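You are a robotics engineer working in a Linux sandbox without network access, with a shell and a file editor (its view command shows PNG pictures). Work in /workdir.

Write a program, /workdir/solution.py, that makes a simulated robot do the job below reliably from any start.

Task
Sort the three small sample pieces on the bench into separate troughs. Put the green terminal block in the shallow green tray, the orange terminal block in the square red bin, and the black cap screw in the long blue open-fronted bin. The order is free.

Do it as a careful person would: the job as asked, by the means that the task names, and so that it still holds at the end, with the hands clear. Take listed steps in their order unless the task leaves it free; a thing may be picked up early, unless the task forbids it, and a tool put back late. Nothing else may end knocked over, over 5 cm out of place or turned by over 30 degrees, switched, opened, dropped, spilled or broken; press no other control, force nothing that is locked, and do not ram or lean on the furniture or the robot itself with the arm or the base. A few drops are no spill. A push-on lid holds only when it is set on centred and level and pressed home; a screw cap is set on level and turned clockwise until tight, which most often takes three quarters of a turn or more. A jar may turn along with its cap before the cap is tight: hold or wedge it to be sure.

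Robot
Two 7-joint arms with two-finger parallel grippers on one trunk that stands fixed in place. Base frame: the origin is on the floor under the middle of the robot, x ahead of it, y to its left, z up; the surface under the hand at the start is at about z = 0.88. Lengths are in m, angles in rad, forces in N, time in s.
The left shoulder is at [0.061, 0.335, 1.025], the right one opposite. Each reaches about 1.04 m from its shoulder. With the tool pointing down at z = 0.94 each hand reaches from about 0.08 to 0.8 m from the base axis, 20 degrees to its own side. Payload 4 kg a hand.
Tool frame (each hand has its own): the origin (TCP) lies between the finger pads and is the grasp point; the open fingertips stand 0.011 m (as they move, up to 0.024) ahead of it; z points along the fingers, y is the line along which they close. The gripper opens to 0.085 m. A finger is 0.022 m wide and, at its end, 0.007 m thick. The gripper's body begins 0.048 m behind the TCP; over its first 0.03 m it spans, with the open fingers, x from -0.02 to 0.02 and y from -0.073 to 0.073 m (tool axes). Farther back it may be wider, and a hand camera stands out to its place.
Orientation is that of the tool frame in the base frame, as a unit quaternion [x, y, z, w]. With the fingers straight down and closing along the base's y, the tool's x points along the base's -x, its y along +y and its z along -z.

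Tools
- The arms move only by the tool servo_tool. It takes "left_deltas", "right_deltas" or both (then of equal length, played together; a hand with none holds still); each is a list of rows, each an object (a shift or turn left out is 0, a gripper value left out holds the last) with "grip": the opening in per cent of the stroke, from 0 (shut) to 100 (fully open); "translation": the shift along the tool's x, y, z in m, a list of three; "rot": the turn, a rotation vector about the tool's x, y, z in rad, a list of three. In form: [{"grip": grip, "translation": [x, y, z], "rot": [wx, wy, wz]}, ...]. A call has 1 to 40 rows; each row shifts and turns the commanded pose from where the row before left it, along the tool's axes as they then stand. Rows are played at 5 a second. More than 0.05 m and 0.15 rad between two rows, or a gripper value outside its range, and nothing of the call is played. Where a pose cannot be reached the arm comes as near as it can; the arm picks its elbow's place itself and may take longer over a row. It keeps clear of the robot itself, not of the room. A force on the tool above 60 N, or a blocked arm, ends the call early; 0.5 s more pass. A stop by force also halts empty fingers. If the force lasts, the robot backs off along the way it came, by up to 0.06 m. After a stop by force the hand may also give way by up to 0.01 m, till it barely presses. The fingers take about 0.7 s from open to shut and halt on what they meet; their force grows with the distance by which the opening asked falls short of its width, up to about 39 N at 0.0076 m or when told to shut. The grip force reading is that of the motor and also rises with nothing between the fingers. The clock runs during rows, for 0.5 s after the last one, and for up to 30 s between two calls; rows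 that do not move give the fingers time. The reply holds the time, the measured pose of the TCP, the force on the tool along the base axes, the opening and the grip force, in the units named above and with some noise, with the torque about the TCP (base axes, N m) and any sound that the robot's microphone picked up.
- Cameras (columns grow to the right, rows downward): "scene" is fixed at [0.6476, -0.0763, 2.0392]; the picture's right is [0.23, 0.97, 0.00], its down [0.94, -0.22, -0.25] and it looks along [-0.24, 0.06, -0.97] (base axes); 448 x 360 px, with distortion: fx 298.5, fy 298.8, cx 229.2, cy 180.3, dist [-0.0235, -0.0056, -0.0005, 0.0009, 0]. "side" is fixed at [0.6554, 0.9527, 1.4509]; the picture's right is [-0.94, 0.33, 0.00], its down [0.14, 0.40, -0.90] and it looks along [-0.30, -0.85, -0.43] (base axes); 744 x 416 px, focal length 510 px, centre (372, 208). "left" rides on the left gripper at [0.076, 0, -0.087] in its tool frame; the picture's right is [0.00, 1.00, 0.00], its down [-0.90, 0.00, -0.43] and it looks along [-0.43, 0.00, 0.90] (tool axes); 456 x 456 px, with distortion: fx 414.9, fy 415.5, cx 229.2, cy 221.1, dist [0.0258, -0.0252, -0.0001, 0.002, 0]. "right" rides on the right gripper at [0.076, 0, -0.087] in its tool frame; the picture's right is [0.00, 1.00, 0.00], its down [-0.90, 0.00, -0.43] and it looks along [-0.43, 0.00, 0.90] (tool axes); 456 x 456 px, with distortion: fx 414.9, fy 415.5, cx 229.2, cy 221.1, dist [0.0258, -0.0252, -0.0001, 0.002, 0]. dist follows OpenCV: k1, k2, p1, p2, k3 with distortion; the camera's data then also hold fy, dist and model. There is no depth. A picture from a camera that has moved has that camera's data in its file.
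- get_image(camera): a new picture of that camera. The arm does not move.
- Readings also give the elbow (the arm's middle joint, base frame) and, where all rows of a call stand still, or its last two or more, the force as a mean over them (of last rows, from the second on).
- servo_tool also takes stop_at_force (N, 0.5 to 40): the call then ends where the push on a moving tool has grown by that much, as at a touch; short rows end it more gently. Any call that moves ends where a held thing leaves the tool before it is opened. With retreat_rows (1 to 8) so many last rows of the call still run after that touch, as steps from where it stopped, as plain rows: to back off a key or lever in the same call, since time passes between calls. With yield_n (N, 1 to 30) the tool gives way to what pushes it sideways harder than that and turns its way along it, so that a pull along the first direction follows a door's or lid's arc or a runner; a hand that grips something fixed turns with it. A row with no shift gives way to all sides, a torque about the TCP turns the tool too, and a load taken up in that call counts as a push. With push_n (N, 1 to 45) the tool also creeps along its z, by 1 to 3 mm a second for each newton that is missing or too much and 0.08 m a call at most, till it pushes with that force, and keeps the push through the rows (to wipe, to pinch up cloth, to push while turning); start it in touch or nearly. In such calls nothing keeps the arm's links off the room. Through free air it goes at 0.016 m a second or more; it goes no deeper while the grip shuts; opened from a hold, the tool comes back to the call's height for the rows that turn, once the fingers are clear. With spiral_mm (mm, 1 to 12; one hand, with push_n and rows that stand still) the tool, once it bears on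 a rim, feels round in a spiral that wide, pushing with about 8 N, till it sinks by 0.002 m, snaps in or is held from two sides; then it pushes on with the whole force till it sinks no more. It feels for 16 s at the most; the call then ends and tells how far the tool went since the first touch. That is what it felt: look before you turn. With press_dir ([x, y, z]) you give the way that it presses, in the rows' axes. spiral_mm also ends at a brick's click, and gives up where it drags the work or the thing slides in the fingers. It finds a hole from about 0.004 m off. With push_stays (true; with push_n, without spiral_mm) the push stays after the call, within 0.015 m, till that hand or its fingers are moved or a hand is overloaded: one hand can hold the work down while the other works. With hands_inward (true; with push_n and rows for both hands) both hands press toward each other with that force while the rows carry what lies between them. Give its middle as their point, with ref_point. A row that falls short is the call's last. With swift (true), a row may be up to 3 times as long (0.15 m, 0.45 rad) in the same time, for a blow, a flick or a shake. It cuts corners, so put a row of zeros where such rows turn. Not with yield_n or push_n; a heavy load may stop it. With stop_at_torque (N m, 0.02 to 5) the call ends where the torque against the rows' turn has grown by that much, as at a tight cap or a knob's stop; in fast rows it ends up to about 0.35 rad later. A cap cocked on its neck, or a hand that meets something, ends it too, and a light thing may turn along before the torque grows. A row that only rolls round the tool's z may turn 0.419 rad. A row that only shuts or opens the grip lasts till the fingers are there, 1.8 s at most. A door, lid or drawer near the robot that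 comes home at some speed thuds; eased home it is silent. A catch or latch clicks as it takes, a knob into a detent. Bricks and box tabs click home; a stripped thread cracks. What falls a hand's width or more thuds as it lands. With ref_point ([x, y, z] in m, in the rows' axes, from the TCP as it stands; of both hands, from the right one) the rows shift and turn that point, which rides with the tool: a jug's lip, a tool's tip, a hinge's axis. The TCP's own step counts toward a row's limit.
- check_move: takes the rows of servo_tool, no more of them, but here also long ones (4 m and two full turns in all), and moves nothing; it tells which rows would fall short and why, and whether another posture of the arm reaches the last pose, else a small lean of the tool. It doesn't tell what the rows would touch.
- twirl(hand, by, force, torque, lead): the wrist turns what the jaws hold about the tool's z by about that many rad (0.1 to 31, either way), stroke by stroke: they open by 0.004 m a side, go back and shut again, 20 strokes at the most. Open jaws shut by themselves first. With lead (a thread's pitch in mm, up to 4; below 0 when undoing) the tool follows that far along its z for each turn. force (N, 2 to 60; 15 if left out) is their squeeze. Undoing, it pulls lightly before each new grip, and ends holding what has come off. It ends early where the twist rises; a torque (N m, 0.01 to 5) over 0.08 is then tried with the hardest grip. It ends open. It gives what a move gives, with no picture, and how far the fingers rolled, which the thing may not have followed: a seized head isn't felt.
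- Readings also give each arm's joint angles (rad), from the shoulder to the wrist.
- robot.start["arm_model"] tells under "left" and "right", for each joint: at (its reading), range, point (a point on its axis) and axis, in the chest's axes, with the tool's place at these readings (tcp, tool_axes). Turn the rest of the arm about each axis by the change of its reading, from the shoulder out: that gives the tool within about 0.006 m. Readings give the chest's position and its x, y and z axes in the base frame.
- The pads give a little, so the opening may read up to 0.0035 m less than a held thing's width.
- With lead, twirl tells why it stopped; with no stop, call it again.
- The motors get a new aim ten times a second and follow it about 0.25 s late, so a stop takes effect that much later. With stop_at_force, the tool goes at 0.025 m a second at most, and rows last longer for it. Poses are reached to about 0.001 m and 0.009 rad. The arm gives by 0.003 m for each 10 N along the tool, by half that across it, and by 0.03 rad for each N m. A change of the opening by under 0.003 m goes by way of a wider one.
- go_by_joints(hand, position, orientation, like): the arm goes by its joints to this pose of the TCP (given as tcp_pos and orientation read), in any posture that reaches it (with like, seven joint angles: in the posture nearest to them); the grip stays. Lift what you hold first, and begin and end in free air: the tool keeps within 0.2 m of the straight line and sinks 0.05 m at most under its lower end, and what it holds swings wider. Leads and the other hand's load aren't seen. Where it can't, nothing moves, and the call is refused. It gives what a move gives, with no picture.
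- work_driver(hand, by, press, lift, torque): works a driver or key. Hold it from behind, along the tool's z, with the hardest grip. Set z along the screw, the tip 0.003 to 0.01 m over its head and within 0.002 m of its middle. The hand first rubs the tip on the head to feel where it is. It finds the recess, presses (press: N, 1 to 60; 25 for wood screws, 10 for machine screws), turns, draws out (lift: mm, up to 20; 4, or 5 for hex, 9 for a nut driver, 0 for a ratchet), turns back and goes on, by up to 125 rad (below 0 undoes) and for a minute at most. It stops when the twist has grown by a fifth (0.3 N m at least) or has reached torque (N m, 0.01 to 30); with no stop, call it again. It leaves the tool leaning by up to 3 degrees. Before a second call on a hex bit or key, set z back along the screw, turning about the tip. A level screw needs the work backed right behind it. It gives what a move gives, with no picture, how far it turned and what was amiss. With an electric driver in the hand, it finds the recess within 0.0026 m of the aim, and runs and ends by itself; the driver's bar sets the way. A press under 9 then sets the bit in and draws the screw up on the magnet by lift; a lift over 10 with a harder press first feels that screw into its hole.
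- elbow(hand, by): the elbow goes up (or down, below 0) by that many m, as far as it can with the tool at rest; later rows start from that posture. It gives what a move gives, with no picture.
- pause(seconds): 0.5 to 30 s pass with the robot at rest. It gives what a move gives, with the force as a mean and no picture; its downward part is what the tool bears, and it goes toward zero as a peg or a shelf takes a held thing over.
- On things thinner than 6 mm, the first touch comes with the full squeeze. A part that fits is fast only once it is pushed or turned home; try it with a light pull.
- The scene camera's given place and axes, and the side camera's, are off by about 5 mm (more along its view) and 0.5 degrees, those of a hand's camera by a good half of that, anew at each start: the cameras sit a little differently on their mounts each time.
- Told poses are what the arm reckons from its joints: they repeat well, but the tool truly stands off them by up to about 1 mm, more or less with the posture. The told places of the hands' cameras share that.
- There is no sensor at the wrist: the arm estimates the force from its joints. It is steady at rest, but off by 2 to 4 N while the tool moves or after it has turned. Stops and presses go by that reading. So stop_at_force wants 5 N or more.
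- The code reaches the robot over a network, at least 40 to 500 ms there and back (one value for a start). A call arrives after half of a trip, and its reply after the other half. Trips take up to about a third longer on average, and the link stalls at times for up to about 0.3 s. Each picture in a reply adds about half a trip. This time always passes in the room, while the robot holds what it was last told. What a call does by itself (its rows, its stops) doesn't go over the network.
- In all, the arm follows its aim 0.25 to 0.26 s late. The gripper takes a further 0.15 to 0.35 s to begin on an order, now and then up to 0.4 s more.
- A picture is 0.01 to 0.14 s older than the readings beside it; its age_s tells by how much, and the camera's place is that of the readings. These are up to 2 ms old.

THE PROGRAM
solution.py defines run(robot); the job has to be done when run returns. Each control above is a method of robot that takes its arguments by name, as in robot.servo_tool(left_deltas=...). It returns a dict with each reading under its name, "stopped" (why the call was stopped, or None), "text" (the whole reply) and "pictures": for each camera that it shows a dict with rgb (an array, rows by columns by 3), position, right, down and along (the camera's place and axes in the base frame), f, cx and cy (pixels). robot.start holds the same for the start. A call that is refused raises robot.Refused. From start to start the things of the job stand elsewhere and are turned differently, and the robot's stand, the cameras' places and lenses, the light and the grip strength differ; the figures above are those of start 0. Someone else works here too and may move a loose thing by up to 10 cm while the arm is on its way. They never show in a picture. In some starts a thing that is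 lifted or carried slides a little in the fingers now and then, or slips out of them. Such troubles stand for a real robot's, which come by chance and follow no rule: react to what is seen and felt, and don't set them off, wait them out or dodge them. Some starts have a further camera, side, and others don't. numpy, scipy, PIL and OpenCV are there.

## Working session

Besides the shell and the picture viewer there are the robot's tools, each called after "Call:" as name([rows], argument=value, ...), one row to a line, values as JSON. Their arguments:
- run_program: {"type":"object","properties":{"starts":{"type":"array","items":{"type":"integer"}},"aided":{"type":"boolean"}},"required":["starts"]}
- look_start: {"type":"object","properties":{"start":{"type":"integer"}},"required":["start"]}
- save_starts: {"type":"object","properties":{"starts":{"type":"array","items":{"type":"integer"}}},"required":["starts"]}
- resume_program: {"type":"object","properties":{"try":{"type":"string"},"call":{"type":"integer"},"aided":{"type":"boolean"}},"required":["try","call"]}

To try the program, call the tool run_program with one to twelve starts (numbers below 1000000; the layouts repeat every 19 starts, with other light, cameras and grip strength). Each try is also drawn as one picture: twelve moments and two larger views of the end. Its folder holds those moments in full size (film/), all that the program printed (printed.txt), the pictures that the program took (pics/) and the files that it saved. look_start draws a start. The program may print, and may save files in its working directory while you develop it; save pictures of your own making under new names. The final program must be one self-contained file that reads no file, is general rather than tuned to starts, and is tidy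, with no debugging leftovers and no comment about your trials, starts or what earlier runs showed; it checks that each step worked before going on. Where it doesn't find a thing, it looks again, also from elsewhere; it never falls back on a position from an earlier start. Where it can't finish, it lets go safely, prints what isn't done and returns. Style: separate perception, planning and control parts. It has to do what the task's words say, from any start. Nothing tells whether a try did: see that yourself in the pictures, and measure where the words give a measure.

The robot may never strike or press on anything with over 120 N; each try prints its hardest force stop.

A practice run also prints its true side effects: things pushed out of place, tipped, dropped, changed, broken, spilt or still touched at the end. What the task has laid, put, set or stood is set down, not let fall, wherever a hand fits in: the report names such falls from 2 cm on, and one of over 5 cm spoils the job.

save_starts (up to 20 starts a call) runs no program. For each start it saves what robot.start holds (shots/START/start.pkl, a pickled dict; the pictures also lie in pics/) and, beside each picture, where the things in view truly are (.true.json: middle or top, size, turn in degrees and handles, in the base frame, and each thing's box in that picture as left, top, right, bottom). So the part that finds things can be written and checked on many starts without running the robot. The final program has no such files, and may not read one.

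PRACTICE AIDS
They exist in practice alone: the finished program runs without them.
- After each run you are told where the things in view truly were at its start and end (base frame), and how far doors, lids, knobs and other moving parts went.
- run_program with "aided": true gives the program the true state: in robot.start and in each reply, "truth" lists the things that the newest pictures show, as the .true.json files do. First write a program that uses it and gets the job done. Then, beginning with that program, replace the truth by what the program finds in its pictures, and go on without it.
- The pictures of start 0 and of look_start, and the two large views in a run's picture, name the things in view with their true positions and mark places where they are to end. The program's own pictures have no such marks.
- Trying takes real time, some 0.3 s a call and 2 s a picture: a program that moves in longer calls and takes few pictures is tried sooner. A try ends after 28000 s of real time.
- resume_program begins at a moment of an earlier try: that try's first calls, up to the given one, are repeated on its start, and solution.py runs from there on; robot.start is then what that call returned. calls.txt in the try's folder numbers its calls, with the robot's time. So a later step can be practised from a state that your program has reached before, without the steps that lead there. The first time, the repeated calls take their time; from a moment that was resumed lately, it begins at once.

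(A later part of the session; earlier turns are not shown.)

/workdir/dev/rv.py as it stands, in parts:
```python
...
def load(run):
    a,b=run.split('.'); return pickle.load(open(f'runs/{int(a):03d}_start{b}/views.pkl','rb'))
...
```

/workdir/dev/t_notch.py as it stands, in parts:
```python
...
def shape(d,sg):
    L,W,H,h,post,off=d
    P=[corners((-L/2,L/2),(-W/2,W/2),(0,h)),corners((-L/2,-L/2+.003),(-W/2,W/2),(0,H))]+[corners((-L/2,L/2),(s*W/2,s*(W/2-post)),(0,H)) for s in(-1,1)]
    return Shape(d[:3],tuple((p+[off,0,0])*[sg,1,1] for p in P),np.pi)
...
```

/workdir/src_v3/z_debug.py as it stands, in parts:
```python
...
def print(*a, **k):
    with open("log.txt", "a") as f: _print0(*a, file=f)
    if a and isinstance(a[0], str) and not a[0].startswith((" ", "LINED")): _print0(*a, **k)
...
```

Call:
run_program(starts=[1000,1001,1002,1003,1004,1005,1006,1007,1008,1009,1010,1011], aided=false)

```text
start 1000: the program ran to its end; ended at 203 s after 105 calls; force stops 0; side effects: none; picture: runs/020_start1000/film.png
truly, at the start (base frame, m): terminal block middle [0.45, 0.149, 0.893], turned 76.0 degrees; green pass tray middle [0.628, 0.03, 0.902], turned -90.0 degrees; terminal block middle [0.4, -0.239, 0.893], turned -150.0 degrees; red reject bin middle [0.539, -0.277, 0.92], turned 93.0 degrees; cap screw middle [0.355, 0.262, 0.886], turned -165.0 degrees; screw bin middle [0.44, 0.469, 0.942], turned 86.0 degrees
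truly, at the end (base frame, m): terminal block middle [0.628, 0.031, 0.897], turned 90.0 degrees; green pass tray middle [0.628, 0.03, 0.902], turned -90.0 degrees; terminal block middle [0.638, -0.26, 0.897], turned 94.0 degrees; red reject bin middle [0.637, -0.262, 0.92], turned 94.0 degrees; cap screw middle [0.415, 0.469, 0.89], turned 177.0 degrees; screw bin middle [0.44, 0.469, 0.942], turned 86.0 degrees
truly, parts that move: zero button slides from 0 (shut) to 4 (open) mm: -0 at the start, -0 to -0 on the way, -0 at the end; home button slides from 0 (shut) to 4 (open) mm: -0 at the start, -0 to -0 on the way, -0 at the end; parts scale tare button slides from 0 (shut) to 2 (open) mm: -0 at the start, -0 to -0 on the way, -0 at the end; shuttle button slides from 0 (shut) to 4 (open) mm: -0 at the start, -0 to -0 on the way, -0 at the end; top drawer slides from 0 (shut) to 420 (open) mm: 0 at the start, 0 to 0 on the way, 0 at the end; index button slides from 0 (shut) to 4 (open) mm: -0 at the start, -0 to -0 on the way, -0 at the end; middle drawer slides from 0 (shut) to 420 (open) mm: 0 at the start, 0 to 0 on the way, 0 at the end; emergency stop slides from 0 (shut) to 9 (open) mm: 0 at the start, 0 to 0 on the way, 0 at the end
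orange terminal block: it left the fingers
green terminal block is in the green tray
orange terminal block is in the red bin
black cap screw is in the blue bin

start 1001: the program ran to its end; ended at 181 s after 90 calls; force stops 0; side effects: none; picture: runs/020_start1001/film.png
truly, at the start (base frame, m): terminal block middle [0.397, 0.125, 0.893], turned 104.0 degrees; green pass tray middle [0.629, -0.02, 0.902], turned -90.0 degrees; terminal block middle [0.359, -0.115, 0.893], turned 28.0 degrees; red reject bin middle [0.512, -0.307, 0.92], turned 39.0 degrees; cap screw middle [0.5, 0.082, 0.886], turned -76.0 degrees; screw bin middle [0.523, 0.31, 0.942], turned 136.0 degrees
truly, at the end (base frame, m): terminal block middle [0.629, -0.019, 0.897], turned 90.0 degrees; green pass tray middle [0.629, -0.02, 0.902], turned -90.0 degrees; terminal block middle [0.513, -0.306, 0.897], turned -51.0 degrees; red reject bin middle [0.512, -0.307, 0.92], turned 39.0 degrees; cap screw middle [0.539, 0.327, 0.889], turned -134.0 degrees; screw bin middle [0.523, 0.31, 0.942], turned 136.0 degrees
truly, parts that move: top drawer slides from 0 (shut) to 420 (open) mm: 0 at the start, 0 to 0 on the way, 0 at the end; parts scale tare button slides from 0 (shut) to 2 (open) mm: -0 at the start, -0 to -0 on the way, -0 at the end; zero button slides from 0 (shut) to 4 (open) mm: -0 at the start, -0 to -0 on the way, -0 at the end; home button slides from 0 (shut) to 4 (open) mm: -0 at the start, -0 to -0 on the way, -0 at the end; shuttle button slides from 0 (shut) to 4 (open) mm: -0 at the start, -0 to -0 on the way, -0 at the end; emergency stop slides from 0 (shut) to 9 (open) mm: 0 at the start, 0 to 0 on the way, 0 at the end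; index button slides from 0 (shut) to 4 (open) mm: -0 at the start, -0 to -0 on the way, -0 at the end; station button slides from 0 (shut) to 4 (open) mm: -0 at the start, -0 to -0 on the way, -0 at the end
green terminal block is in the green tray
orange terminal block is in the red bin
black cap screw is in the blue bin

start 1002: the program ran to its end; ended at 185 s after 101 calls; force stops 0; side effects: none; picture: runs/020_start1002/film.png
truly, at the start (base frame, m): terminal block middle [0.395, 0.255, 0.893], turned -26.0 degrees; green pass tray middle [0.612, -0.059, 0.902], turned 15.0 degrees; terminal block middle [0.404, -0.333, 0.893], turned 124.0 degrees; red reject bin middle [0.557, -0.334, 0.92], turned 163.0 degrees; cap screw middle [0.438, 0.138, 0.886], turned -25.0 degrees; screw bin middle [0.674, 0.292, 0.942], turned -95.0 degrees
truly, at the end (base frame, m): terminal block middle [0.611, -0.058, 0.897], turned -74.0 degrees; green pass tray middle [0.612, -0.059, 0.902], turned 15.0 degrees; terminal block middle [0.559, -0.332, 0.897], turned 73.0 degrees; red reject bin middle [0.557, -0.334, 0.92], turned 163.0 degrees; cap screw middle [0.651, 0.293, 0.889], turned -5.0 degrees; screw bin middle [0.674, 0.292, 0.942], turned -95.0 degrees
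truly, parts that move: parts scale tare button slides from 0 (shut) to 2 (open) mm: -0 at the start, -0 to -0 on the way, -0 at the end; top drawer slides from 0 (shut) to 420 (open) mm: 0 at the start, 0 to 0 on the way, 0 at the end; zero button slides from 0 (shut) to 4 (open) mm: -0 at the start, -0 to -0 on the way, -0 at the end; home button slides from 0 (shut) to 4 (open) mm: -0 at the start, -0 to -0 on the way, -0 at the end; shuttle button slides from 0 (shut) to 4 (open) mm: -0 at the start, -0 to -0 on the way, -0 at the end; index button slides from 0 (shut) to 4 (open) mm: -0 at the start, -0 to -0 on the way, -0 at the end; middle drawer slides from 0 (shut) to 420 (open) mm: 0 at the start, 0 to 0 on the way, 0 at the end; test fixture clamp turns from 90 (shut) to 0 (open) degrees: 0 at the start, 0 to 0 on the way, 0 at the end
orange terminal block: the fingers shut to 0.000 m, which isn't its width
green terminal block is in the green tray
orange terminal block is in the red bin
black cap screw is in the blue bin

start 1003: the program ran to its end; ended at 166 s after 87 calls; force stops 0; side effects: empty bin was pushed out of place; picture: runs/020_start1003/film.png
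truly, at the start (base frame, m): terminal block middle [0.571, 0.18, 0.893], turned 128.0 degrees; green pass tray middle [0.532, 0.012, 0.902], turned 169.0 degrees; terminal block middle [0.428, -0.145, 0.893], turned 38.0 degrees; red reject bin middle [0.57, -0.225, 0.92], turned -90.0 degrees; cap screw middle [0.374, 0.232, 0.886], turned 27.0 degrees; screw bin middle [0.558, 0.36, 0.942], turned 127.0 degrees
truly, at the end (base frame, m): terminal block middle [0.535, 0.021, 0.897], turned 79.0 degrees; green pass tray middle [0.532, 0.012, 0.902], turned 169.0 degrees; terminal block middle [0.566, -0.223, 0.897], turned 0.0 degrees; red reject bin middle [0.57, -0.225, 0.92], turned -90.0 degrees; cap screw middle [0.62, 0.336, 0.89], turned 46.0 degrees; screw bin middle [0.636, 0.351, 0.942], turned 136.0 degrees
truly, parts that move: parts scale tare button slides from 0 (shut) to 2 (open) mm: -0 at the start, -0 to -0 on the way, -0 at the end; zero button slides from 0 (shut) to 4 (open) mm: -0 at the start, -0 to -0 on the way, -0 at the end; top drawer slides from 0 (shut) to 420 (open) mm: 0 at the start, 0 to 0 on the way, 0 at the end; middle drawer slides from 0 (shut) to 420 (open) mm: 0 at the start, 0 to 0 on the way, 0 at the end
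green terminal block is in the green tray
orange terminal block is in the red bin
black cap screw is in the blue bin

start 1004: the program ran to its end; ended at 160 s after 99 calls; force stops 0; side effects: none; picture: runs/020_start1004/film.png
truly, at the start (base frame, m): terminal block middle [0.344, 0.101, 0.893], turned 143.0 degrees; green pass tray middle [0.678, 0.012, 0.902], turned 84.0 degrees; terminal block middle [0.524, -0.044, 0.893], turned 131.0 degrees; red reject bin middle [0.668, -0.313, 0.92], turned 116.0 degrees; cap screw middle [0.482, -0.111, 0.886], turned -174.0 degrees; screw bin middle [0.523, 0.336, 0.942], turned -21.0 degrees
truly, at the end (base frame, m): terminal block middle [0.657, 0.013, 0.897], turned 175.0 degrees; green pass tray middle [0.678, 0.012, 0.902], turned 84.0 degrees; terminal block middle [0.672, -0.322, 0.897], turned 116.0 degrees; red reject bin middle [0.668, -0.313, 0.92], turned 116.0 degrees; cap screw middle [0.509, 0.309, 0.889], turned -111.0 degrees; screw bin middle [0.523, 0.336, 0.942], turned -21.0 degrees
truly, parts that move: top drawer slides from 0 (shut) to 420 (open) mm: 0 at the start, 0 to 0 on the way, 0 at the end; parts scale tare button slides from 0 (shut) to 2 (open) mm: -0 at the start, -0 to -0 on the way, -0 at the end; zero button slides from 0 (shut) to 4 (open) mm: -0 at the start, -0 to -0 on the way, -0 at the end; home button slides from 0 (shut) to 4 (open) mm: -0 at the start, -0 to -0 on the way, -0 at the end; shuttle button slides from 0 (shut) to 4 (open) mm: -0 at the start, -0 to -0 on the way, -0 at the end; index button slides from 0 (shut) to 4 (open) mm: -0 at the start, -0 to -0 on the way, -0 at the end; emergency stop slides from 0 (shut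) to 9 (open) mm: 0 at the start, 0 to 0 on the way, 0 at the end; station button slides from 0 (shut) to 4 (open) mm: -0 at the start, -0 to -0 on the way, -0 at the end
green terminal block: the fingers shut to 0.000 m, which isn't its width
green terminal block is in the green tray
orange terminal block is in the red bin
black cap screw is in the blue bin

start 1005: the program ran to its end; ended at 156 s after 92 calls; force stops 0; side effects: none; picture: runs/020_start1005/film.png
truly, at the start (base frame, m): terminal block middle [0.399, -0.039, 0.893], turned -174.0 degrees; green pass tray middle [0.716, -0.085, 0.902], turned -8.0 degrees; terminal block middle [0.371, -0.247, 0.893], turned -79.0 degrees; red reject bin middle [0.677, -0.34, 0.92], turned -10.0 degrees; cap screw middle [0.501, 0.112, 0.886], turned 36.0 degrees; screw bin middle [0.676, 0.261, 0.942], turned 109.0 degrees
truly, at the end (base frame, m): terminal block middle [0.692, -0.082, 0.897], turned 172.0 degrees; green pass tray middle [0.716, -0.085, 0.902], turned -8.0 degrees; terminal block middle [0.677, -0.34, 0.897], turned -100.0 degrees; red reject bin middle [0.677, -0.34, 0.92], turned -10.0 degrees; cap screw middle [0.722, 0.225, 0.89], turned 169.0 degrees; screw bin middle [0.676, 0.261, 0.942], turned 109.0 degrees
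truly, parts that move: top drawer slides from 0 (shut) to 420 (open) mm: 0 at the start, 0 to 0 on the way, 0 at the end; middle drawer slides from 0 (shut) to 420 (open) mm: 0 at the start, 0 to 0 on the way, 0 at the end; parts scale tare button slides from 0 (shut) to 2 (open) mm: -0 at the start, -0 to -0 on the way, -0 at the end; zero button slides from 0 (shut) to 4 (open) mm: -0 at the start, -0 to -0 on the way, -0 at the end; home button slides from 0 (shut) to 4 (open) mm: -0 at the start, -0 to -0 on the way, -0 at the end; shuttle button slides from 0 (shut) to 4 (open) mm: -0 at the start, -0 to -0 on the way, -0 at the end; emergency stop slides from 0 (shut) to 9 (open) mm: 0 at the start, 0 to 0 on the way, 0 at the end; index button slides from 0 (shut) to 4 (open) mm: -0 at the start, -0 to -0 on the way, -0 at the end
black cap screw: it left the fingers
green terminal block is in the green tray
orange terminal block is in the red bin
black cap screw is in the blue bin

start 1006: the program ran to its end; ended at 164 s after 81 calls; force stops 0; side effects: none; picture: runs/020_start1006/film.png
truly, at the start (base frame, m): terminal block middle [0.401, 0.09, 0.893], turned -167.0 degrees; green pass tray middle [0.643, 0.095, 0.902], turned -174.0 degrees; terminal block middle [0.34, -0.151, 0.893], turned 173.0 degrees; red reject bin middle [0.539, -0.264, 0.92], turned -149.0 degrees; cap screw middle [0.399, 0.171, 0.886], turned 114.0 degrees; screw bin middle [0.492, 0.449, 0.942], turned -126.0 degrees
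truly, at the end (base frame, m): terminal block middle [0.646, 0.095, 0.897], turned -174.0 degrees; green pass tray middle [0.643, 0.095, 0.902], turned -174.0 degrees; terminal block middle [0.54, -0.265, 0.897], turned 121.0 degrees; red reject bin middle [0.539, -0.264, 0.92], turned -149.0 degrees; cap screw middle [0.465, 0.465, 0.889], turned 147.0 degrees; screw bin middle [0.492, 0.449, 0.942], turned -126.0 degrees
truly, parts that move: top drawer slides from 0 (shut) to 420 (open) mm: 0 at the start, 0 to 0 on the way, 0 at the end; parts scale tare button slides from 0 (shut) to 2 (open) mm: -0 at the start, -0 to -0 on the way, -0 at the end; middle drawer slides from 0 (shut) to 420 (open) mm: 0 at the start, 0 to 0 on the way, 0 at the end; zero button slides from 0 (shut) to 4 (open) mm: -0 at the start, -0 to -0 on the way, -0 at the end; home button slides from 0 (shut) to 4 (open) mm: -0 at the start, -0 to -0 on the way, -0 at the end; shuttle button slides from 0 (shut) to 4 (open) mm: -0 at the start, -0 to -0 on the way, -0 at the end; index button slides from 0 (shut) to 4 (open) mm: -0 at the start, -0 to -0 on the way, -0 at the end; emergency stop slides from 0 (shut) to 9 (open) mm: 0 at the start, 0 to 0 on the way, 0 at the end
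green terminal block is in the green tray
orange terminal block is in the red bin
black cap screw is in the blue bin

start 1007: the program ran to its end; ended at 152 s after 86 calls; force stops 0; side effects: none; picture: runs/020_start1007/film.png
truly, at the start (base frame, m): terminal block middle [0.395, 0.183, 0.893], turned 80.0 degrees; green pass tray middle [0.593, 0.007, 0.902], turned -92.0 degrees; terminal block middle [0.384, -0.168, 0.893], turned 2.0 degrees; red reject bin middle [0.416, -0.305, 0.92], turned -83.0 degrees; cap screw middle [0.341, 0.175, 0.886], turned 13.0 degrees; screw bin middle [0.461, 0.427, 0.942], turned -32.0 degrees
truly, at the end (base frame, m): terminal block middle [0.594, 0.007, 0.897], turned 88.0 degrees; green pass tray middle [0.593, 0.007, 0.902], turned -92.0 degrees; terminal block middle [0.416, -0.306, 0.897], turned 6.0 degrees; red reject bin middle [0.416, -0.305, 0.92], turned -83.0 degrees; cap screw middle [0.448, 0.405, 0.889], turned 58.0 degrees; screw bin middle [0.461, 0.427, 0.942], turned -32.0 degrees
truly, parts that move: top drawer slides from 0 (shut) to 420 (open) mm: 0 at the start, 0 to 0 on the way, 0 at the end; parts scale tare button slides from 0 (shut) to 2 (open) mm: -0 at the start, -0 to -0 on the way, -0 at the end; middle drawer slides from 0 (shut) to 420 (open) mm: 0 at the start, 0 to 0 on the way, 0 at the end; home button slides from 0 (shut) to 4 (open) mm: -0 at the start, -0 to -0 on the way, -0 at the end; shuttle button slides from 0 (shut) to 4 (open) mm: -0 at the start, -0 to -0 on the way, -0 at the end; index button slides from 0 (shut) to 4 (open) mm: -0 at the start, -0 to -0 on the way, -0 at the end; station button slides from 0 (shut) to 4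 (open) mm: -0 at the start, -0 to -0 on the way, -0 at the end; test fixture clamp pad slides from 0 (shut) to 3 (open) mm: -0 at the start, -0 to -0 on the way, -0 at the end
green terminal block is in the green tray
orange terminal block is in the red bin
black cap screw is in the blue bin

start 1008: the program ran to its end; ended at 163 s after 98 calls; force stops 0; side effects: none; picture: runs/020_start1008/film.png
truly, at the start (base frame, m): terminal block middle [0.454, 0.123, 0.893], turned 132.0 degrees; green pass tray middle [0.65, 0.03, 0.902], turned -90.0 degrees; terminal block middle [0.391, -0.055, 0.893], turned 110.0 degrees; red reject bin middle [0.462, -0.247, 0.92], turned -121.0 degrees; cap screw middle [0.498, 0.066, 0.886], turned 77.0 degrees; screw bin middle [0.665, 0.329, 0.942], turned -37.0 degrees
truly, at the end (base frame, m): terminal block middle [0.65, 0.03, 0.897], turned 89.0 degrees; green pass tray middle [0.65, 0.03, 0.902], turned -90.0 degrees; terminal block middle [0.445, -0.236, 0.897], turned 148.0 degrees; red reject bin middle [0.462, -0.247, 0.92], turned -121.0 degrees; cap screw middle [0.684, 0.356, 0.89], turned 55.0 degrees; screw bin middle [0.665, 0.329, 0.942], turned -37.0 degrees
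truly, parts that move: top drawer slides from 0 (shut) to 420 (open) mm: 0 at the start, 0 to 0 on the way, 0 at the end; parts scale tare button slides from 0 (shut) to 2 (open) mm: -0 at the start, -0 to -0 on the way, -0 at the end; middle drawer slides from 0 (shut) to 420 (open) mm: 0 at the start, 0 to 0 on the way, 0 at the end; zero button slides from 0 (shut) to 4 (open) mm: -0 at the start, -0 to -0 on the way, -0 at the end; home button slides from 0 (shut) to 4 (open) mm: -0 at the start, -0 to -0 on the way, -0 at the end; shuttle button slides from 0 (shut) to 4 (open) mm: -0 at the start, -0 to -0 on the way, -0 at the end; index button slides from 0 (shut) to 4 (open) mm: -0 at the start, -0 to -0 on the way, -0 at the end; emergency stop slides from 0 (shut) to 9 (open) mm: 0 at the start, 0 to 0 on the way, 0 at the end
orange terminal block: the fingers shut to 0.000 m, which isn't its width
green terminal block is in the green tray
orange terminal block is in the red bin
black cap screw is in the blue bin

start 1009: the program ran to its end; ended at 150 s after 91 calls; force stops 0; side effects: none; picture: runs/020_start1009/film.png
truly, at the start (base frame, m): terminal block middle [0.439, 0.027, 0.893], turned 92.0 degrees; green pass tray middle [0.612, 0.038, 0.902], turned -87.0 degrees; terminal block middle [0.422, -0.183, 0.893], turned -9.0 degrees; red reject bin middle [0.585, -0.321, 0.92], turned 177.0 degrees; cap screw middle [0.397, -0.112, 0.886], turned 37.0 degrees; screw bin middle [0.568, 0.456, 0.942], turned 168.0 degrees
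truly, at the end (base frame, m): terminal block middle [0.61, 0.04, 0.897], turned 93.0 degrees; green pass tray middle [0.612, 0.038, 0.902], turned -87.0 degrees; terminal block middle [0.584, -0.322, 0.897], turned -4.0 degrees; red reject bin middle [0.585, -0.321, 0.92], turned 177.0 degrees; cap screw middle [0.562, 0.435, 0.89], turned 79.0 degrees; screw bin middle [0.568, 0.456, 0.942], turned 168.0 degrees
truly, parts that move: top drawer slides from 0 (shut) to 420 (open) mm: 0 at the start, 0 to 0 on the way, 0 at the end; middle drawer slides from 0 (shut) to 420 (open) mm: 0 at the start, 0 to 0 on the way, 0 at the end; parts scale tare button slides from 0 (shut) to 2 (open) mm: -0 at the start, -0 to -0 on the way, -0 at the end; degreaser spray bottle trigger turns from 0 (shut) to 20 (open) degrees: -0 at the start, -0 to -0 on the way, -0 at the end; zero button slides from 0 (shut) to 4 (open) mm: -0 at the start, -0 to -0 on the way, -0 at the end; home button slides from 0 (shut) to 4 (open) mm: -0 at the start, -0 to -0 on the way, -0 at the end; shuttle button slides from 0 (shut) to 4 (open) mm: -0 at the start, -0 to -0 on the way, -0 at the end; index button slides from 0 (shut) to 4 (open) mm: -0 at the start, -0 to -0 on the way, -0 at the end
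green terminal block is in the green tray
orange terminal block is in the red bin
black cap screw is in the blue bin

start 1010: the program ran to its end; ended at 190 s after 93 calls; force stops 0; side effects: none; picture: runs/020_start1010/film.png
truly, at the start (base frame, m): terminal block middle [0.37, 0.106, 0.893], turned 169.0 degrees; green pass tray middle [0.65, 0.011, 0.902], turned 2.0 degrees; terminal block middle [0.581, -0.137, 0.893], turned 46.0 degrees; red reject bin middle [0.623, -0.317, 0.92], turned -93.0 degrees; cap screw middle [0.382, -0.031, 0.886], turned 3.0 degrees; screw bin middle [0.495, 0.357, 0.942], turned 155.0 degrees
truly, at the end (base frame, m): terminal block middle [0.653, 0.011, 0.897], turned -178.0 degrees; green pass tray middle [0.65, 0.011, 0.902], turned 2.0 degrees; terminal block middle [0.623, -0.318, 0.897], turned 87.0 degrees; red reject bin middle [0.623, -0.317, 0.92], turned -93.0 degrees; cap screw middle [0.485, 0.335, 0.89], turned 65.0 degrees; screw bin middle [0.495, 0.357, 0.942], turned 155.0 degrees
truly, parts that move: top drawer slides from 0 (shut) to 420 (open) mm: 0 at the start, 0 to 0 on the way, 0 at the end; parts scale tare button slides from 0 (shut) to 2 (open) mm: -0 at the start, -0 to -0 on the way, -0 at the end; zero button slides from 0 (shut) to 4 (open) mm: -0 at the start, -0 to -0 on the way, -0 at the end; home button slides from 0 (shut) to 4 (open) mm: -0 at the start, -0 to -0 on the way, -0 at the end; shuttle button slides from 0 (shut) to 4 (open) mm: -0 at the start, -0 to -0 on the way, -0 at the end; index button slides from 0 (shut) to 4 (open) mm: -0 at the start, -0 to -0 on the way, -0 at the end; emergency stop slides from 0 (shut) to 9 (open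) mm: 0 at the start, 0 to 0 on the way, 0 at the end; station button slides from 0 (shut) to 4 (open) mm: -0 at the start, -0 to -0 on the way, -0 at the end
green terminal block is in the green tray
orange terminal block is in the red bin
black cap screw is in the blue bin

start 1011: the program ran to its end; ended at 147 s after 86 calls; force stops 0; side effects: none; picture: runs/020_start1011/film.png
truly, at the start (base frame, m): terminal block middle [0.415, -0.012, 0.893], turned -177.0 degrees; green pass tray middle [0.597, -0.053, 0.902], turned -3.0 degrees; terminal block middle [0.367, -0.144, 0.893], turned 69.0 degrees; red reject bin middle [0.598, -0.316, 0.92], turned 70.0 degrees; cap screw middle [0.37, 0.217, 0.886], turned 88.0 degrees; screw bin middle [0.67, 0.259, 0.942], turned 3.0 degrees
truly, at the end (base frame, m): terminal block middle [0.598, -0.05, 0.897], turned 87.0 degrees; green pass tray middle [0.597, -0.053, 0.902], turned -3.0 degrees; terminal block middle [0.599, -0.316, 0.897], turned 70.0 degrees; red reject bin middle [0.598, -0.316, 0.92], turned 70.0 degrees; cap screw middle [0.667, 0.236, 0.889], turned 96.0 degrees; screw bin middle [0.67, 0.259, 0.942], turned 3.0 degrees
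truly, parts that move: top drawer slides from 0 (shut) to 420 (open) mm: 0 at the start, 0 to 0 on the way, 0 at the end; middle drawer slides from 0 (shut) to 420 (open) mm: 0 at the start, 0 to 0 on the way, 0 at the end; parts scale tare button slides from 0 (shut) to 2 (open) mm: -0 at the start, -0 to -0 on the way, -0 at the end; zero button slides from 0 (shut) to 4 (open) mm: -0 at the start, -0 to -0 on the way, -0 at the end; home button slides from 0 (shut) to 4 (open) mm: -0 at the start, -0 to -0 on the way, -0 at the end; shuttle button slides from 0 (shut) to 4 (open) mm: -0 at the start, -0 to -0 on the way, -0 at the end; index button slides from 0 (shut) to 4 (open) mm: -0 at the start, -0 to -0 on the way, -0 at the end; station button slides from 0 (shut) to 4 (open) mm: -0 at the start, -0 to -0 on the way, -0 at the end
green terminal block is in the green tray
orange terminal block is in the red bin
black cap screw is in the blue bin
```

View /workdir/runs/020_start1003/film.png

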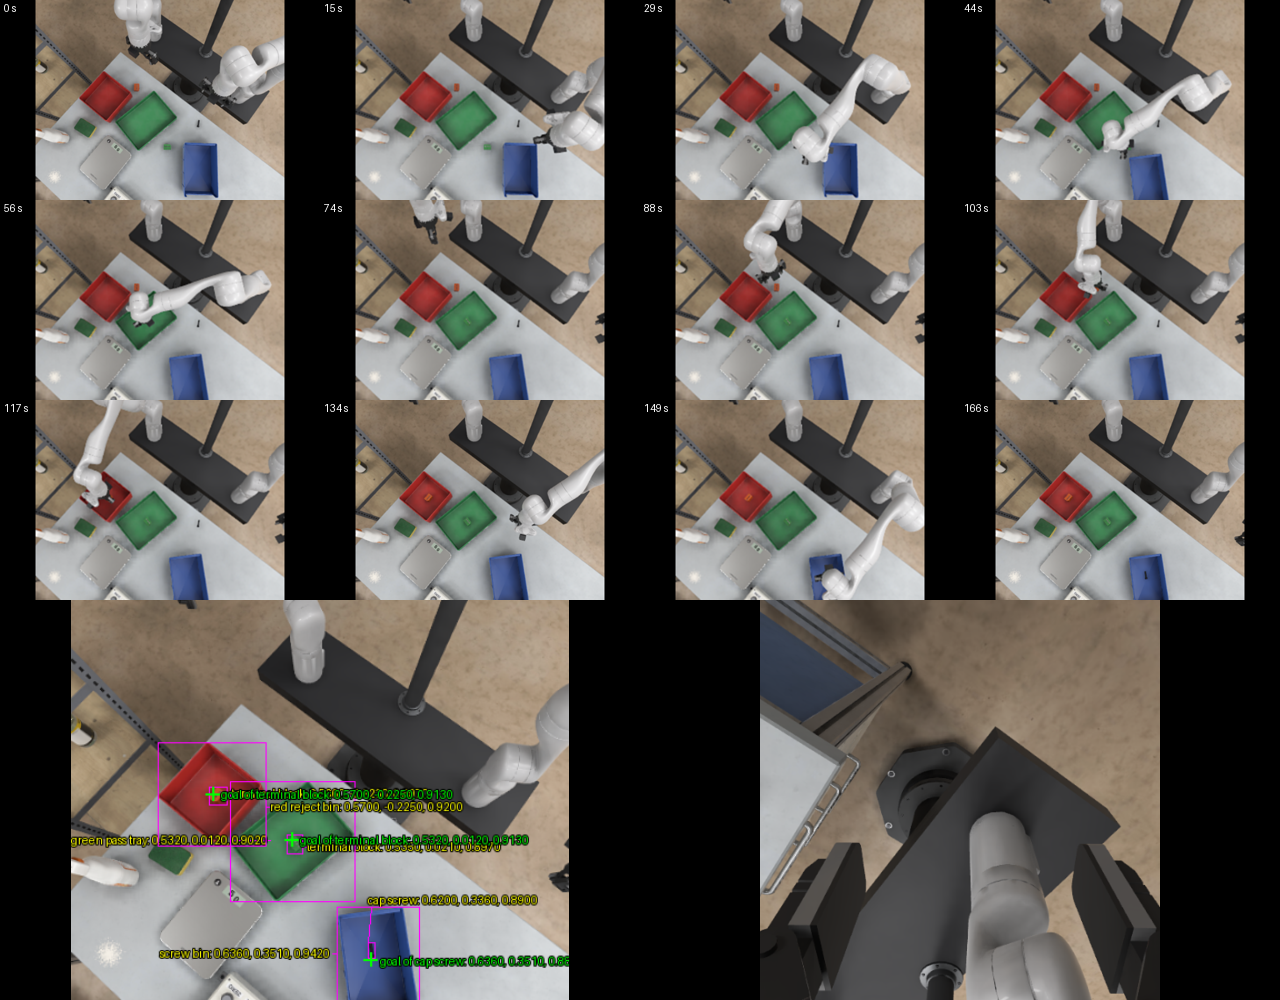

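```bash
cd /workdir/runs/020_start1003 && ls . film pics && cut -c1-200 calls.txt
```

```text
.:
calls.txt
film
film.png
pics
printed.txt
solution.py

film:
00_0s.png
01_15s.png
02_29s.png
03_44s.png
04_56s.png
05_74s.png
06_88s.png
07_103s.png
08_117s.png
09_134s.png
10_149s.png
11_166s.png

pics:
000_left.json
000_left.png
000_right.json
000_right.png
000_scene.json
000_scene.png
000_side.json
000_side.png
005_scene.json
005_scene.png
010_left.json
010_left.png
013_left.json
013_left.png
015_left.json
015_left.png
018_left.json
018_left.png
021_left.json
021_left.png
022_scene.json
022_scene.png
031_left.json
031_left.png
034_left.json
034_left.png
041_left.json
041_left.png
049_right.json
049_right.png
052_right.json
052_right.png
054_right.json
054_right.png
057_right.json
057_right.png
061_right.json
061_right.png
062_scene.json
062_scene.png
071_right.json
071_right.png
073_right.json
073_right.png
081_right.json
081_right.png
086_left.json
086_left.png
087_scene.json
087_scene.png
096_left.json
096_left.png
099_left.json
099_left.png
106_left.json
106_left.png
109_scene.json
109_scene.png
1 4.2 s servo_tool
2 6.5 s servo_tool
3 8.6 s servo_tool
4 8.7 s get_image
5 12.3 s go_by_joints
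6 14.7 s servo_tool
7 17.2 s servo_tool
8 17.4 s get_image
9 21.0 s servo_tool
10 21.3 s get_image
11 24.9 s servo_tool
12 25.0 s get_image
13 28.6 s servo_tool
14 28.8 s get_image
15 35.0 s servo_tool
16 35.2 s get_image
17 35.6 s get_image
18 38.0 s servo_tool
19 43.7 s servo_tool
20 45.6 s servo_tool
21 47.6 s servo_tool
22 50.6 s servo_tool
23 52.9 s servo_tool
24 53.1 s get_image
25 55.8 s servo_tool
26 56.0 s get_image
27 58.2 s servo_tool
28 59.9 s servo_tool
29 61.2 s servo_tool
30 62.7 s servo_tool
31 64.2 s servo_tool
32 64.3 s get_image
33 67.7 s servo_tool
34 70.0 s servo_tool
35 71.6 s servo_tool
36 73.9 s servo_tool
37 76.2 s servo_tool
38 76.4 s get_image
39 80.0 s servo_tool
40 80.2 s get_image
41 83.7 s servo_tool
42 83.9 s get_image
43 87.6 s servo_tool
44 87.8 s get_image
45 91.2 s go_by_joints
46 95.7 s servo_tool
47 95.9 s get_image
48 96.5 s get_image
49 98.6 s servo_tool
50 103.4 s servo_tool
51 105.3 s servo_tool
52 106.8 s servo_tool
53 109.5 s servo_tool
54 111.6 s servo_tool
55 111.8 s get_image
56 114.6 s servo_tool
57 114.8 s get_image
58 117.0 s servo_tool
59 119.8 s servo_tool
60 121.0 s servo_tool
61 122.7 s servo_tool
62 124.2 s servo_tool
63 124.3 s get_image
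64 127.4 s servo_tool
65 129.7 s servo_tool
66 132.9 s servo_tool
67 133.1 s get_image
68 133.7 s get_image
69 135.3 s servo_tool
70 137.4 s servo_tool
71 139.8 s servo_tool
72 140.8 s servo_tool
73 142.1 s servo_tool
74 143.6 s servo_tool
75 146.5 s servo_tool
76 146.7 s get_image
77 149.2 s servo_tool
78 149.3 s get_image
79 153.2 s servo_tool
80 155.6 s servo_tool
81 156.8 s servo_tool
82 159.2 s servo_tool
83 160.9 s servo_tool
84 161.1 s get_image
85 164.1 s servo_tool
86 166.2 s servo_tool
87 166.3 s get_image
```

```bash
cd /workdir/runs/020_start1003 && python3 -c "
import cv2, numpy as np, json
names=['pics/005_scene.png','film/02_29s.png','pics/022_scene.png','film/03_44s.png','pics/015_left.png','pics/018_left.png','pics/021_left.png','pics/031_left.png']
ims=[]
for n in names:
    im=cv2.imread(n); print(n, im.shape)
    im=cv2.resize(im,(456,int(456*im.shape[0]/im.shape[1])))
    c=np.zeros((456,456,3),np.uint8); c[:im.shape[0]]=im[:456]
    cv2.putText(c,n,(5,15),0,0.5,(0,255,255),1)
    ims.append(c)
cv2.imwrite('/workdir/view/a.png',np.vstack([np.hstack(ims[:4]),np.hstack(ims[4:])]))
for n in ['010','013','015','018','021','031']:
    print(n,json.load(open(f'pics/{n}_left.json')))
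"
```

```text
pics/005_scene.png (360, 448, 3)
film/02_29s.png (400, 640, 3)
pics/022_scene.png (360, 448, 3)
film/03_44s.png (400, 640, 3)
pics/015_left.png (456, 456, 3)
pics/018_left.png (456, 456, 3)
pics/021_left.png (456, 456, 3)
pics/031_left.png (456, 456, 3)
010 {'position': [0.5127, 0.1445, 1.1667], 'right': [-0.4846, 0.8748, 0.0014], 'down': [0.7916, 0.4378, 0.4264], 'along': [0.3725, 0.2077, -0.9045], 'f': 414.9, 'cx': 229.2, 'cy': 221.1, 'fy': 415.5, 'dist': [0.0258, -0.0252, -0.0001, 0.002, 0], 'model': 'radial', 'age_s': 0.042}
013 {'position': [0.6165, 0.1152, 1.1668], 'right': [-0.8729, -0.4879, -0.001], 'down': [-0.4403, 0.7869, 0.4323], 'along': [-0.2102, 0.3778, -0.9018], 'f': 414.9, 'cx': 229.2, 'cy': 221.1, 'fy': 415.5, 'dist': [0.0258, -0.0252, -0.0001, 0.002, 0], 'model': 'radial', 'age_s': 0.026}
015 {'position': [0.645, 0.2187, 1.167], 'right': [0.4878, -0.8729, 0.0011], 'down': [-0.7892, -0.4406, 0.4279], 'along': [-0.373, -0.2096, -0.9039], 'f': 414.9, 'cx': 229.2, 'cy': 221.1, 'fy': 415.5, 'dist': [0.0258, -0.0252, -0.0001, 0.002, 0], 'model': 'radial', 'age_s': 0.047}
018 {'position': [0.5412, 0.2486, 1.1665], 'right': [0.8738, 0.4862, 0.0029], 'down': [0.4376, -0.7891, 0.4309], 'along': [0.2118, -0.3753, -0.9024], 'f': 414.9, 'cx': 229.2, 'cy': 221.1, 'fy': 415.5, 'dist': [0.0258, -0.0252, -0.0001, 0.002, 0], 'model': 'radial', 'age_s': 0.035}
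021 {'position': [0.6203, 0.1184, 1.0652], 'right': [-0.7889, -0.6142, -0.0191], 'down': [-0.5618, 0.7083, 0.4274], 'along': [-0.2491, 0.3479, -0.9038], 'f': 414.9, 'cx': 229.2, 'cy': 221.1, 'fy': 415.5, 'dist': [0.0258, -0.0252, -0.0001, 0.002, 0], 'model': 'radial', 'age_s': 0.034}
031 {'position': [0.5217, -0.0666, 1.1612], 'right': [-0.9799, 0.1997, 0.0033], 'down': [0.1816, 0.8835, 0.4318], 'along': [0.0833, 0.4237, -0.902], 'f': 414.9, 'cx': 229.2, 'cy': 221.1, 'fy': 415.5, 'dist': [0.0258, -0.0252, -0.0001, 0.002, 0], 'model': 'radial', 'age_s': 0.047}
```

View /workdir/view/a.png

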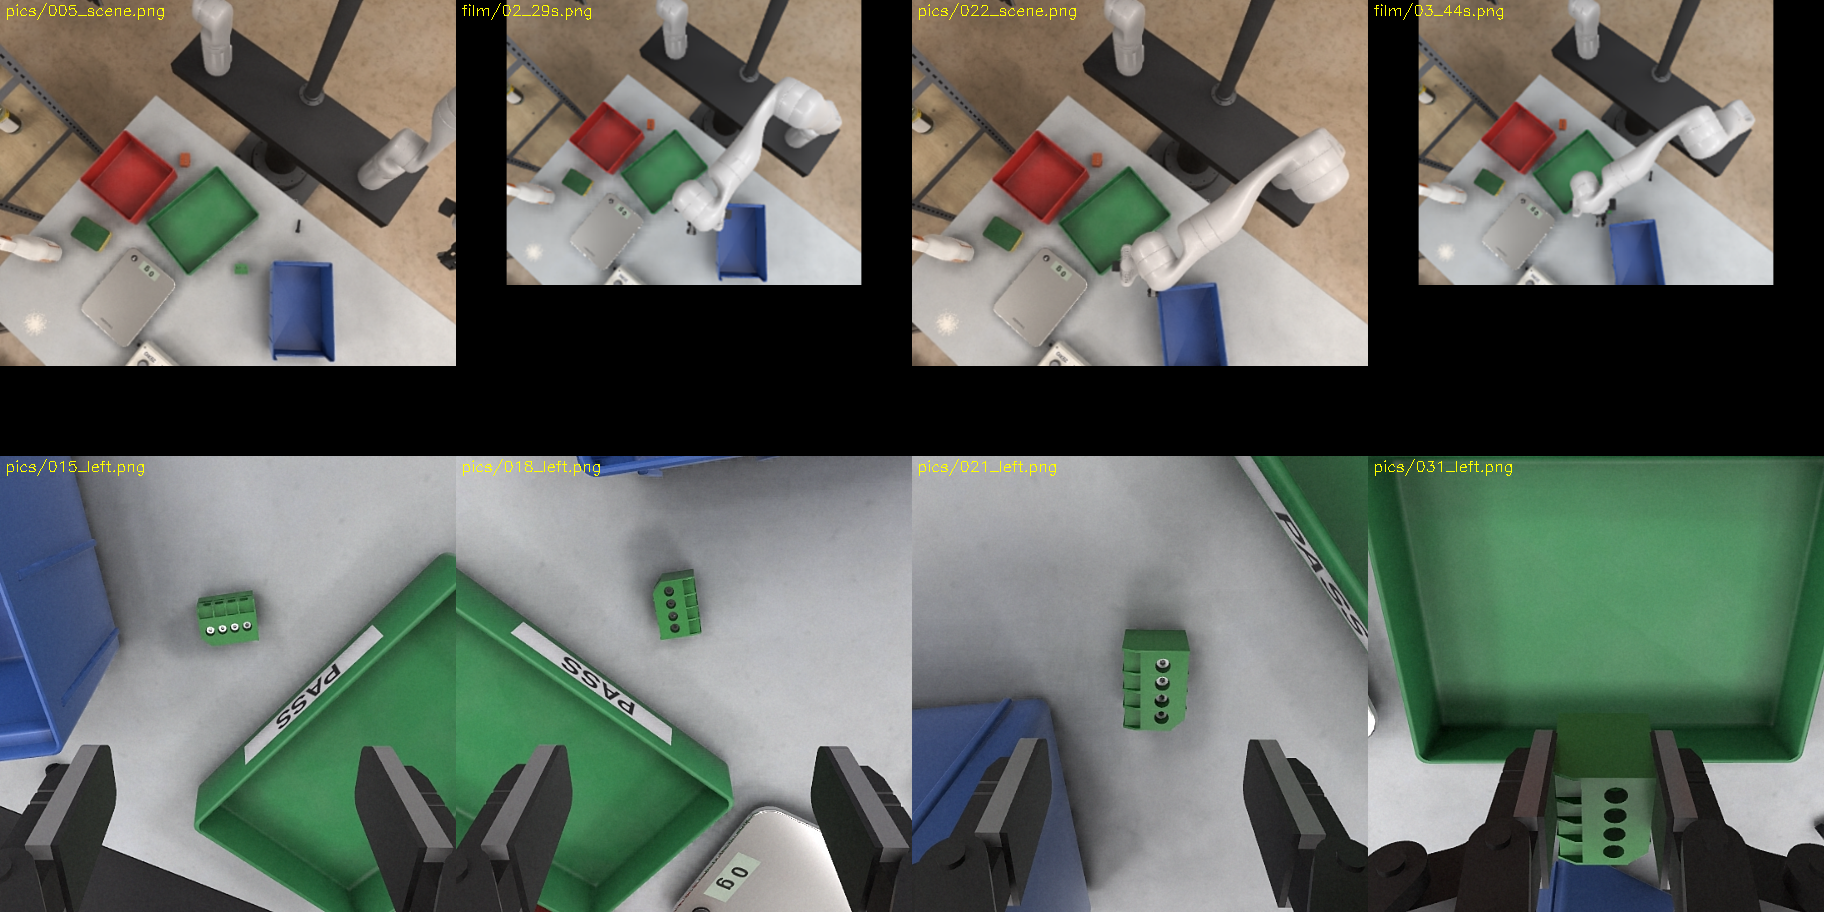

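```bash
cd /workdir && python3 -c "print(1003%19)"; ls shots | head -80 | tr '\n' ' '; echo; grep -rl "empty bin" shots runs --include=*.json --include=*.txt 2>/dev/null | head; python3 - <<'E'
import json,glob,collections
c=collections.Counter()
for f in glob.glob('shots/*/pics/*.true.json'):
    d=json.load(open(f))
    things=d if isinstance(d,list) else d.get('things',d)
    for t in things:
        c[t['name'] if isinstance(t,dict) else t]+=1
print(c)
E
cat shots/15/pics/000_scene.true.json | head -c 2500
```

```text
15
0 1 10 11 12 13 14 15 16 17 18 19 2 20 21 22 23 24 25 26 27 28 29 3 30 31 32 33 34 35 36 37 38 39 4 40 41 42 43 44 45 46 47 48 49 5 50 51 52 53 54 55 56 6 7 8 9 
Counter({'terminal block': 456, 'green pass tray': 228, 'red reject bin': 228, 'cap screw': 228, 'screw bin': 228})
{"time_s": 0.0, "things": [{"name": "terminal block", "centre": [0.571, 0.18, 0.893], "size": [0.037, 0.027, 0.026], "yaw": 128.0, "tilt": 0, "foot_top_z": [0.88, 0.906], "box": [255, 234, 273, 248]}, {"name": "green pass tray", "centre": [0.532, 0.012, 0.902], "size": [0.26, 0.19, 0.045], "yaw": 169.0, "tilt": 0, "foot_top_z": [0.88, 0.925], "box": [151, 156, 255, 272]}, {"name": "terminal block", "centre": [0.428, -0.145, 0.893], "size": [0.037, 0.027, 0.026], "yaw": 38.0, "tilt": 0, "foot_top_z": [0.88, 0.906], "box": [150, 158, 164, 175]}, {"name": "red reject bin", "centre": [0.57, -0.225, 0.92], "size": [0.19, 0.19, 0.08], "yaw": -90.0, "tilt": 0, "foot_top_z": [0.88, 0.96], "box": [64, 164, 158, 252]}, {"name": "cap screw", "centre": [0.374, 0.232, 0.886], "size": [0.037, 0.013, 0.013], "yaw": 27.0, "tilt": 5, "foot_top_z": [0.878, 0.894], "box": [291, 168, 298, 181]}, {"name": "screw bin", "centre": [0.558, 0.36, 0.942], "size": [0.15, 0.235, 0.125], "yaw": 127.0, "tilt":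 0, "foot_top_z": [0.88, 1.005], "handles": [[0.649, 0.429, 0.945]], "box": [287, 189, 394, 304]}]}
```

View /workdir/runs/020_start1003/pics/000_side.png

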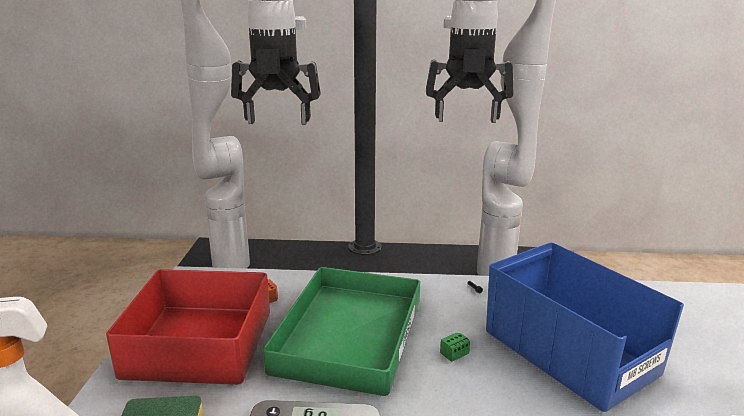

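```bash
cd /workdir && python3 -c "
import cv2, numpy as np, glob
ims=[]
names=[]
for s in (15,34,53):
    names+=[f'shots/{s}/pics/000_scene.png',f'shots/{s}/pics/000_side.png']
names+=['runs/020_start1003/pics/109_scene.png','runs/020_start1003/pics/096_left.png','runs/020_start1003/pics/099_left.png']
for n in names:
    im=cv2.imread(n)
    c=np.zeros((420,620,3),np.uint8)
    if im is not None:
        k=min(620/im.shape[1],420/im.shape[0]); im=cv2.resize(im,None,fx=k,fy=k); c[:im.shape[0],:im.shape[1]]=im[:420,:620]
    cv2.putText(c,n,(5,15),0,0.5,(0,255,255),1)
    ims.append(c)
cv2.imwrite('/workdir/view/a.png',np.vstack([np.hstack(ims[i:i+3]) for i in (0,3,6)]))
"; ls runs | tr '\n' ' '
```

```text
002_start0 005_start4 006_start0 006_start12 006_start6 006_start8 007_start15 008_start0 008_start1 008_start12 008_start15 008_start3 008_start7 009_start21 009_start24 009_start25 009_start27 009_start28 009_start29 009_start30 009_start32 009_start33 009_start35 009_start36 009_start37 010_start100 010_start101 010_start102 010_start103 010_start104 010_start105 010_start106 010_start107 010_start108 010_start109 010_start110 010_start111 011_start110 011_start112 011_start113 011_start114 011_start115 011_start117 011_start122 011_start126 012_start200 012_start201 012_start202 012_start203 012_start204 012_start205 012_start206 012_start207 012_start208 012_start209 012_start210 012_start211 013_start200 013_start207 013_start208 013_start211 014_start204 014_start206 014_start207 015_start212 015_start213 015_start214 015_start215 015_start216 015_start217 015_start218 015_start219 016_start220 016_start221 016_start222 016_start223 017_start224 017_start225 017_start226 017_start227 017_start228 017_start229 017_start230 017_start231 017_start232 017_start233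 017_start234 017_start235 018_start230 019_start230 020_start1000 020_start1001 020_start1002 020_start1003 020_start1004 020_start1005 020_start1006 020_start1007 020_start1008 020_start1009 020_start1010 020_start1011 
```

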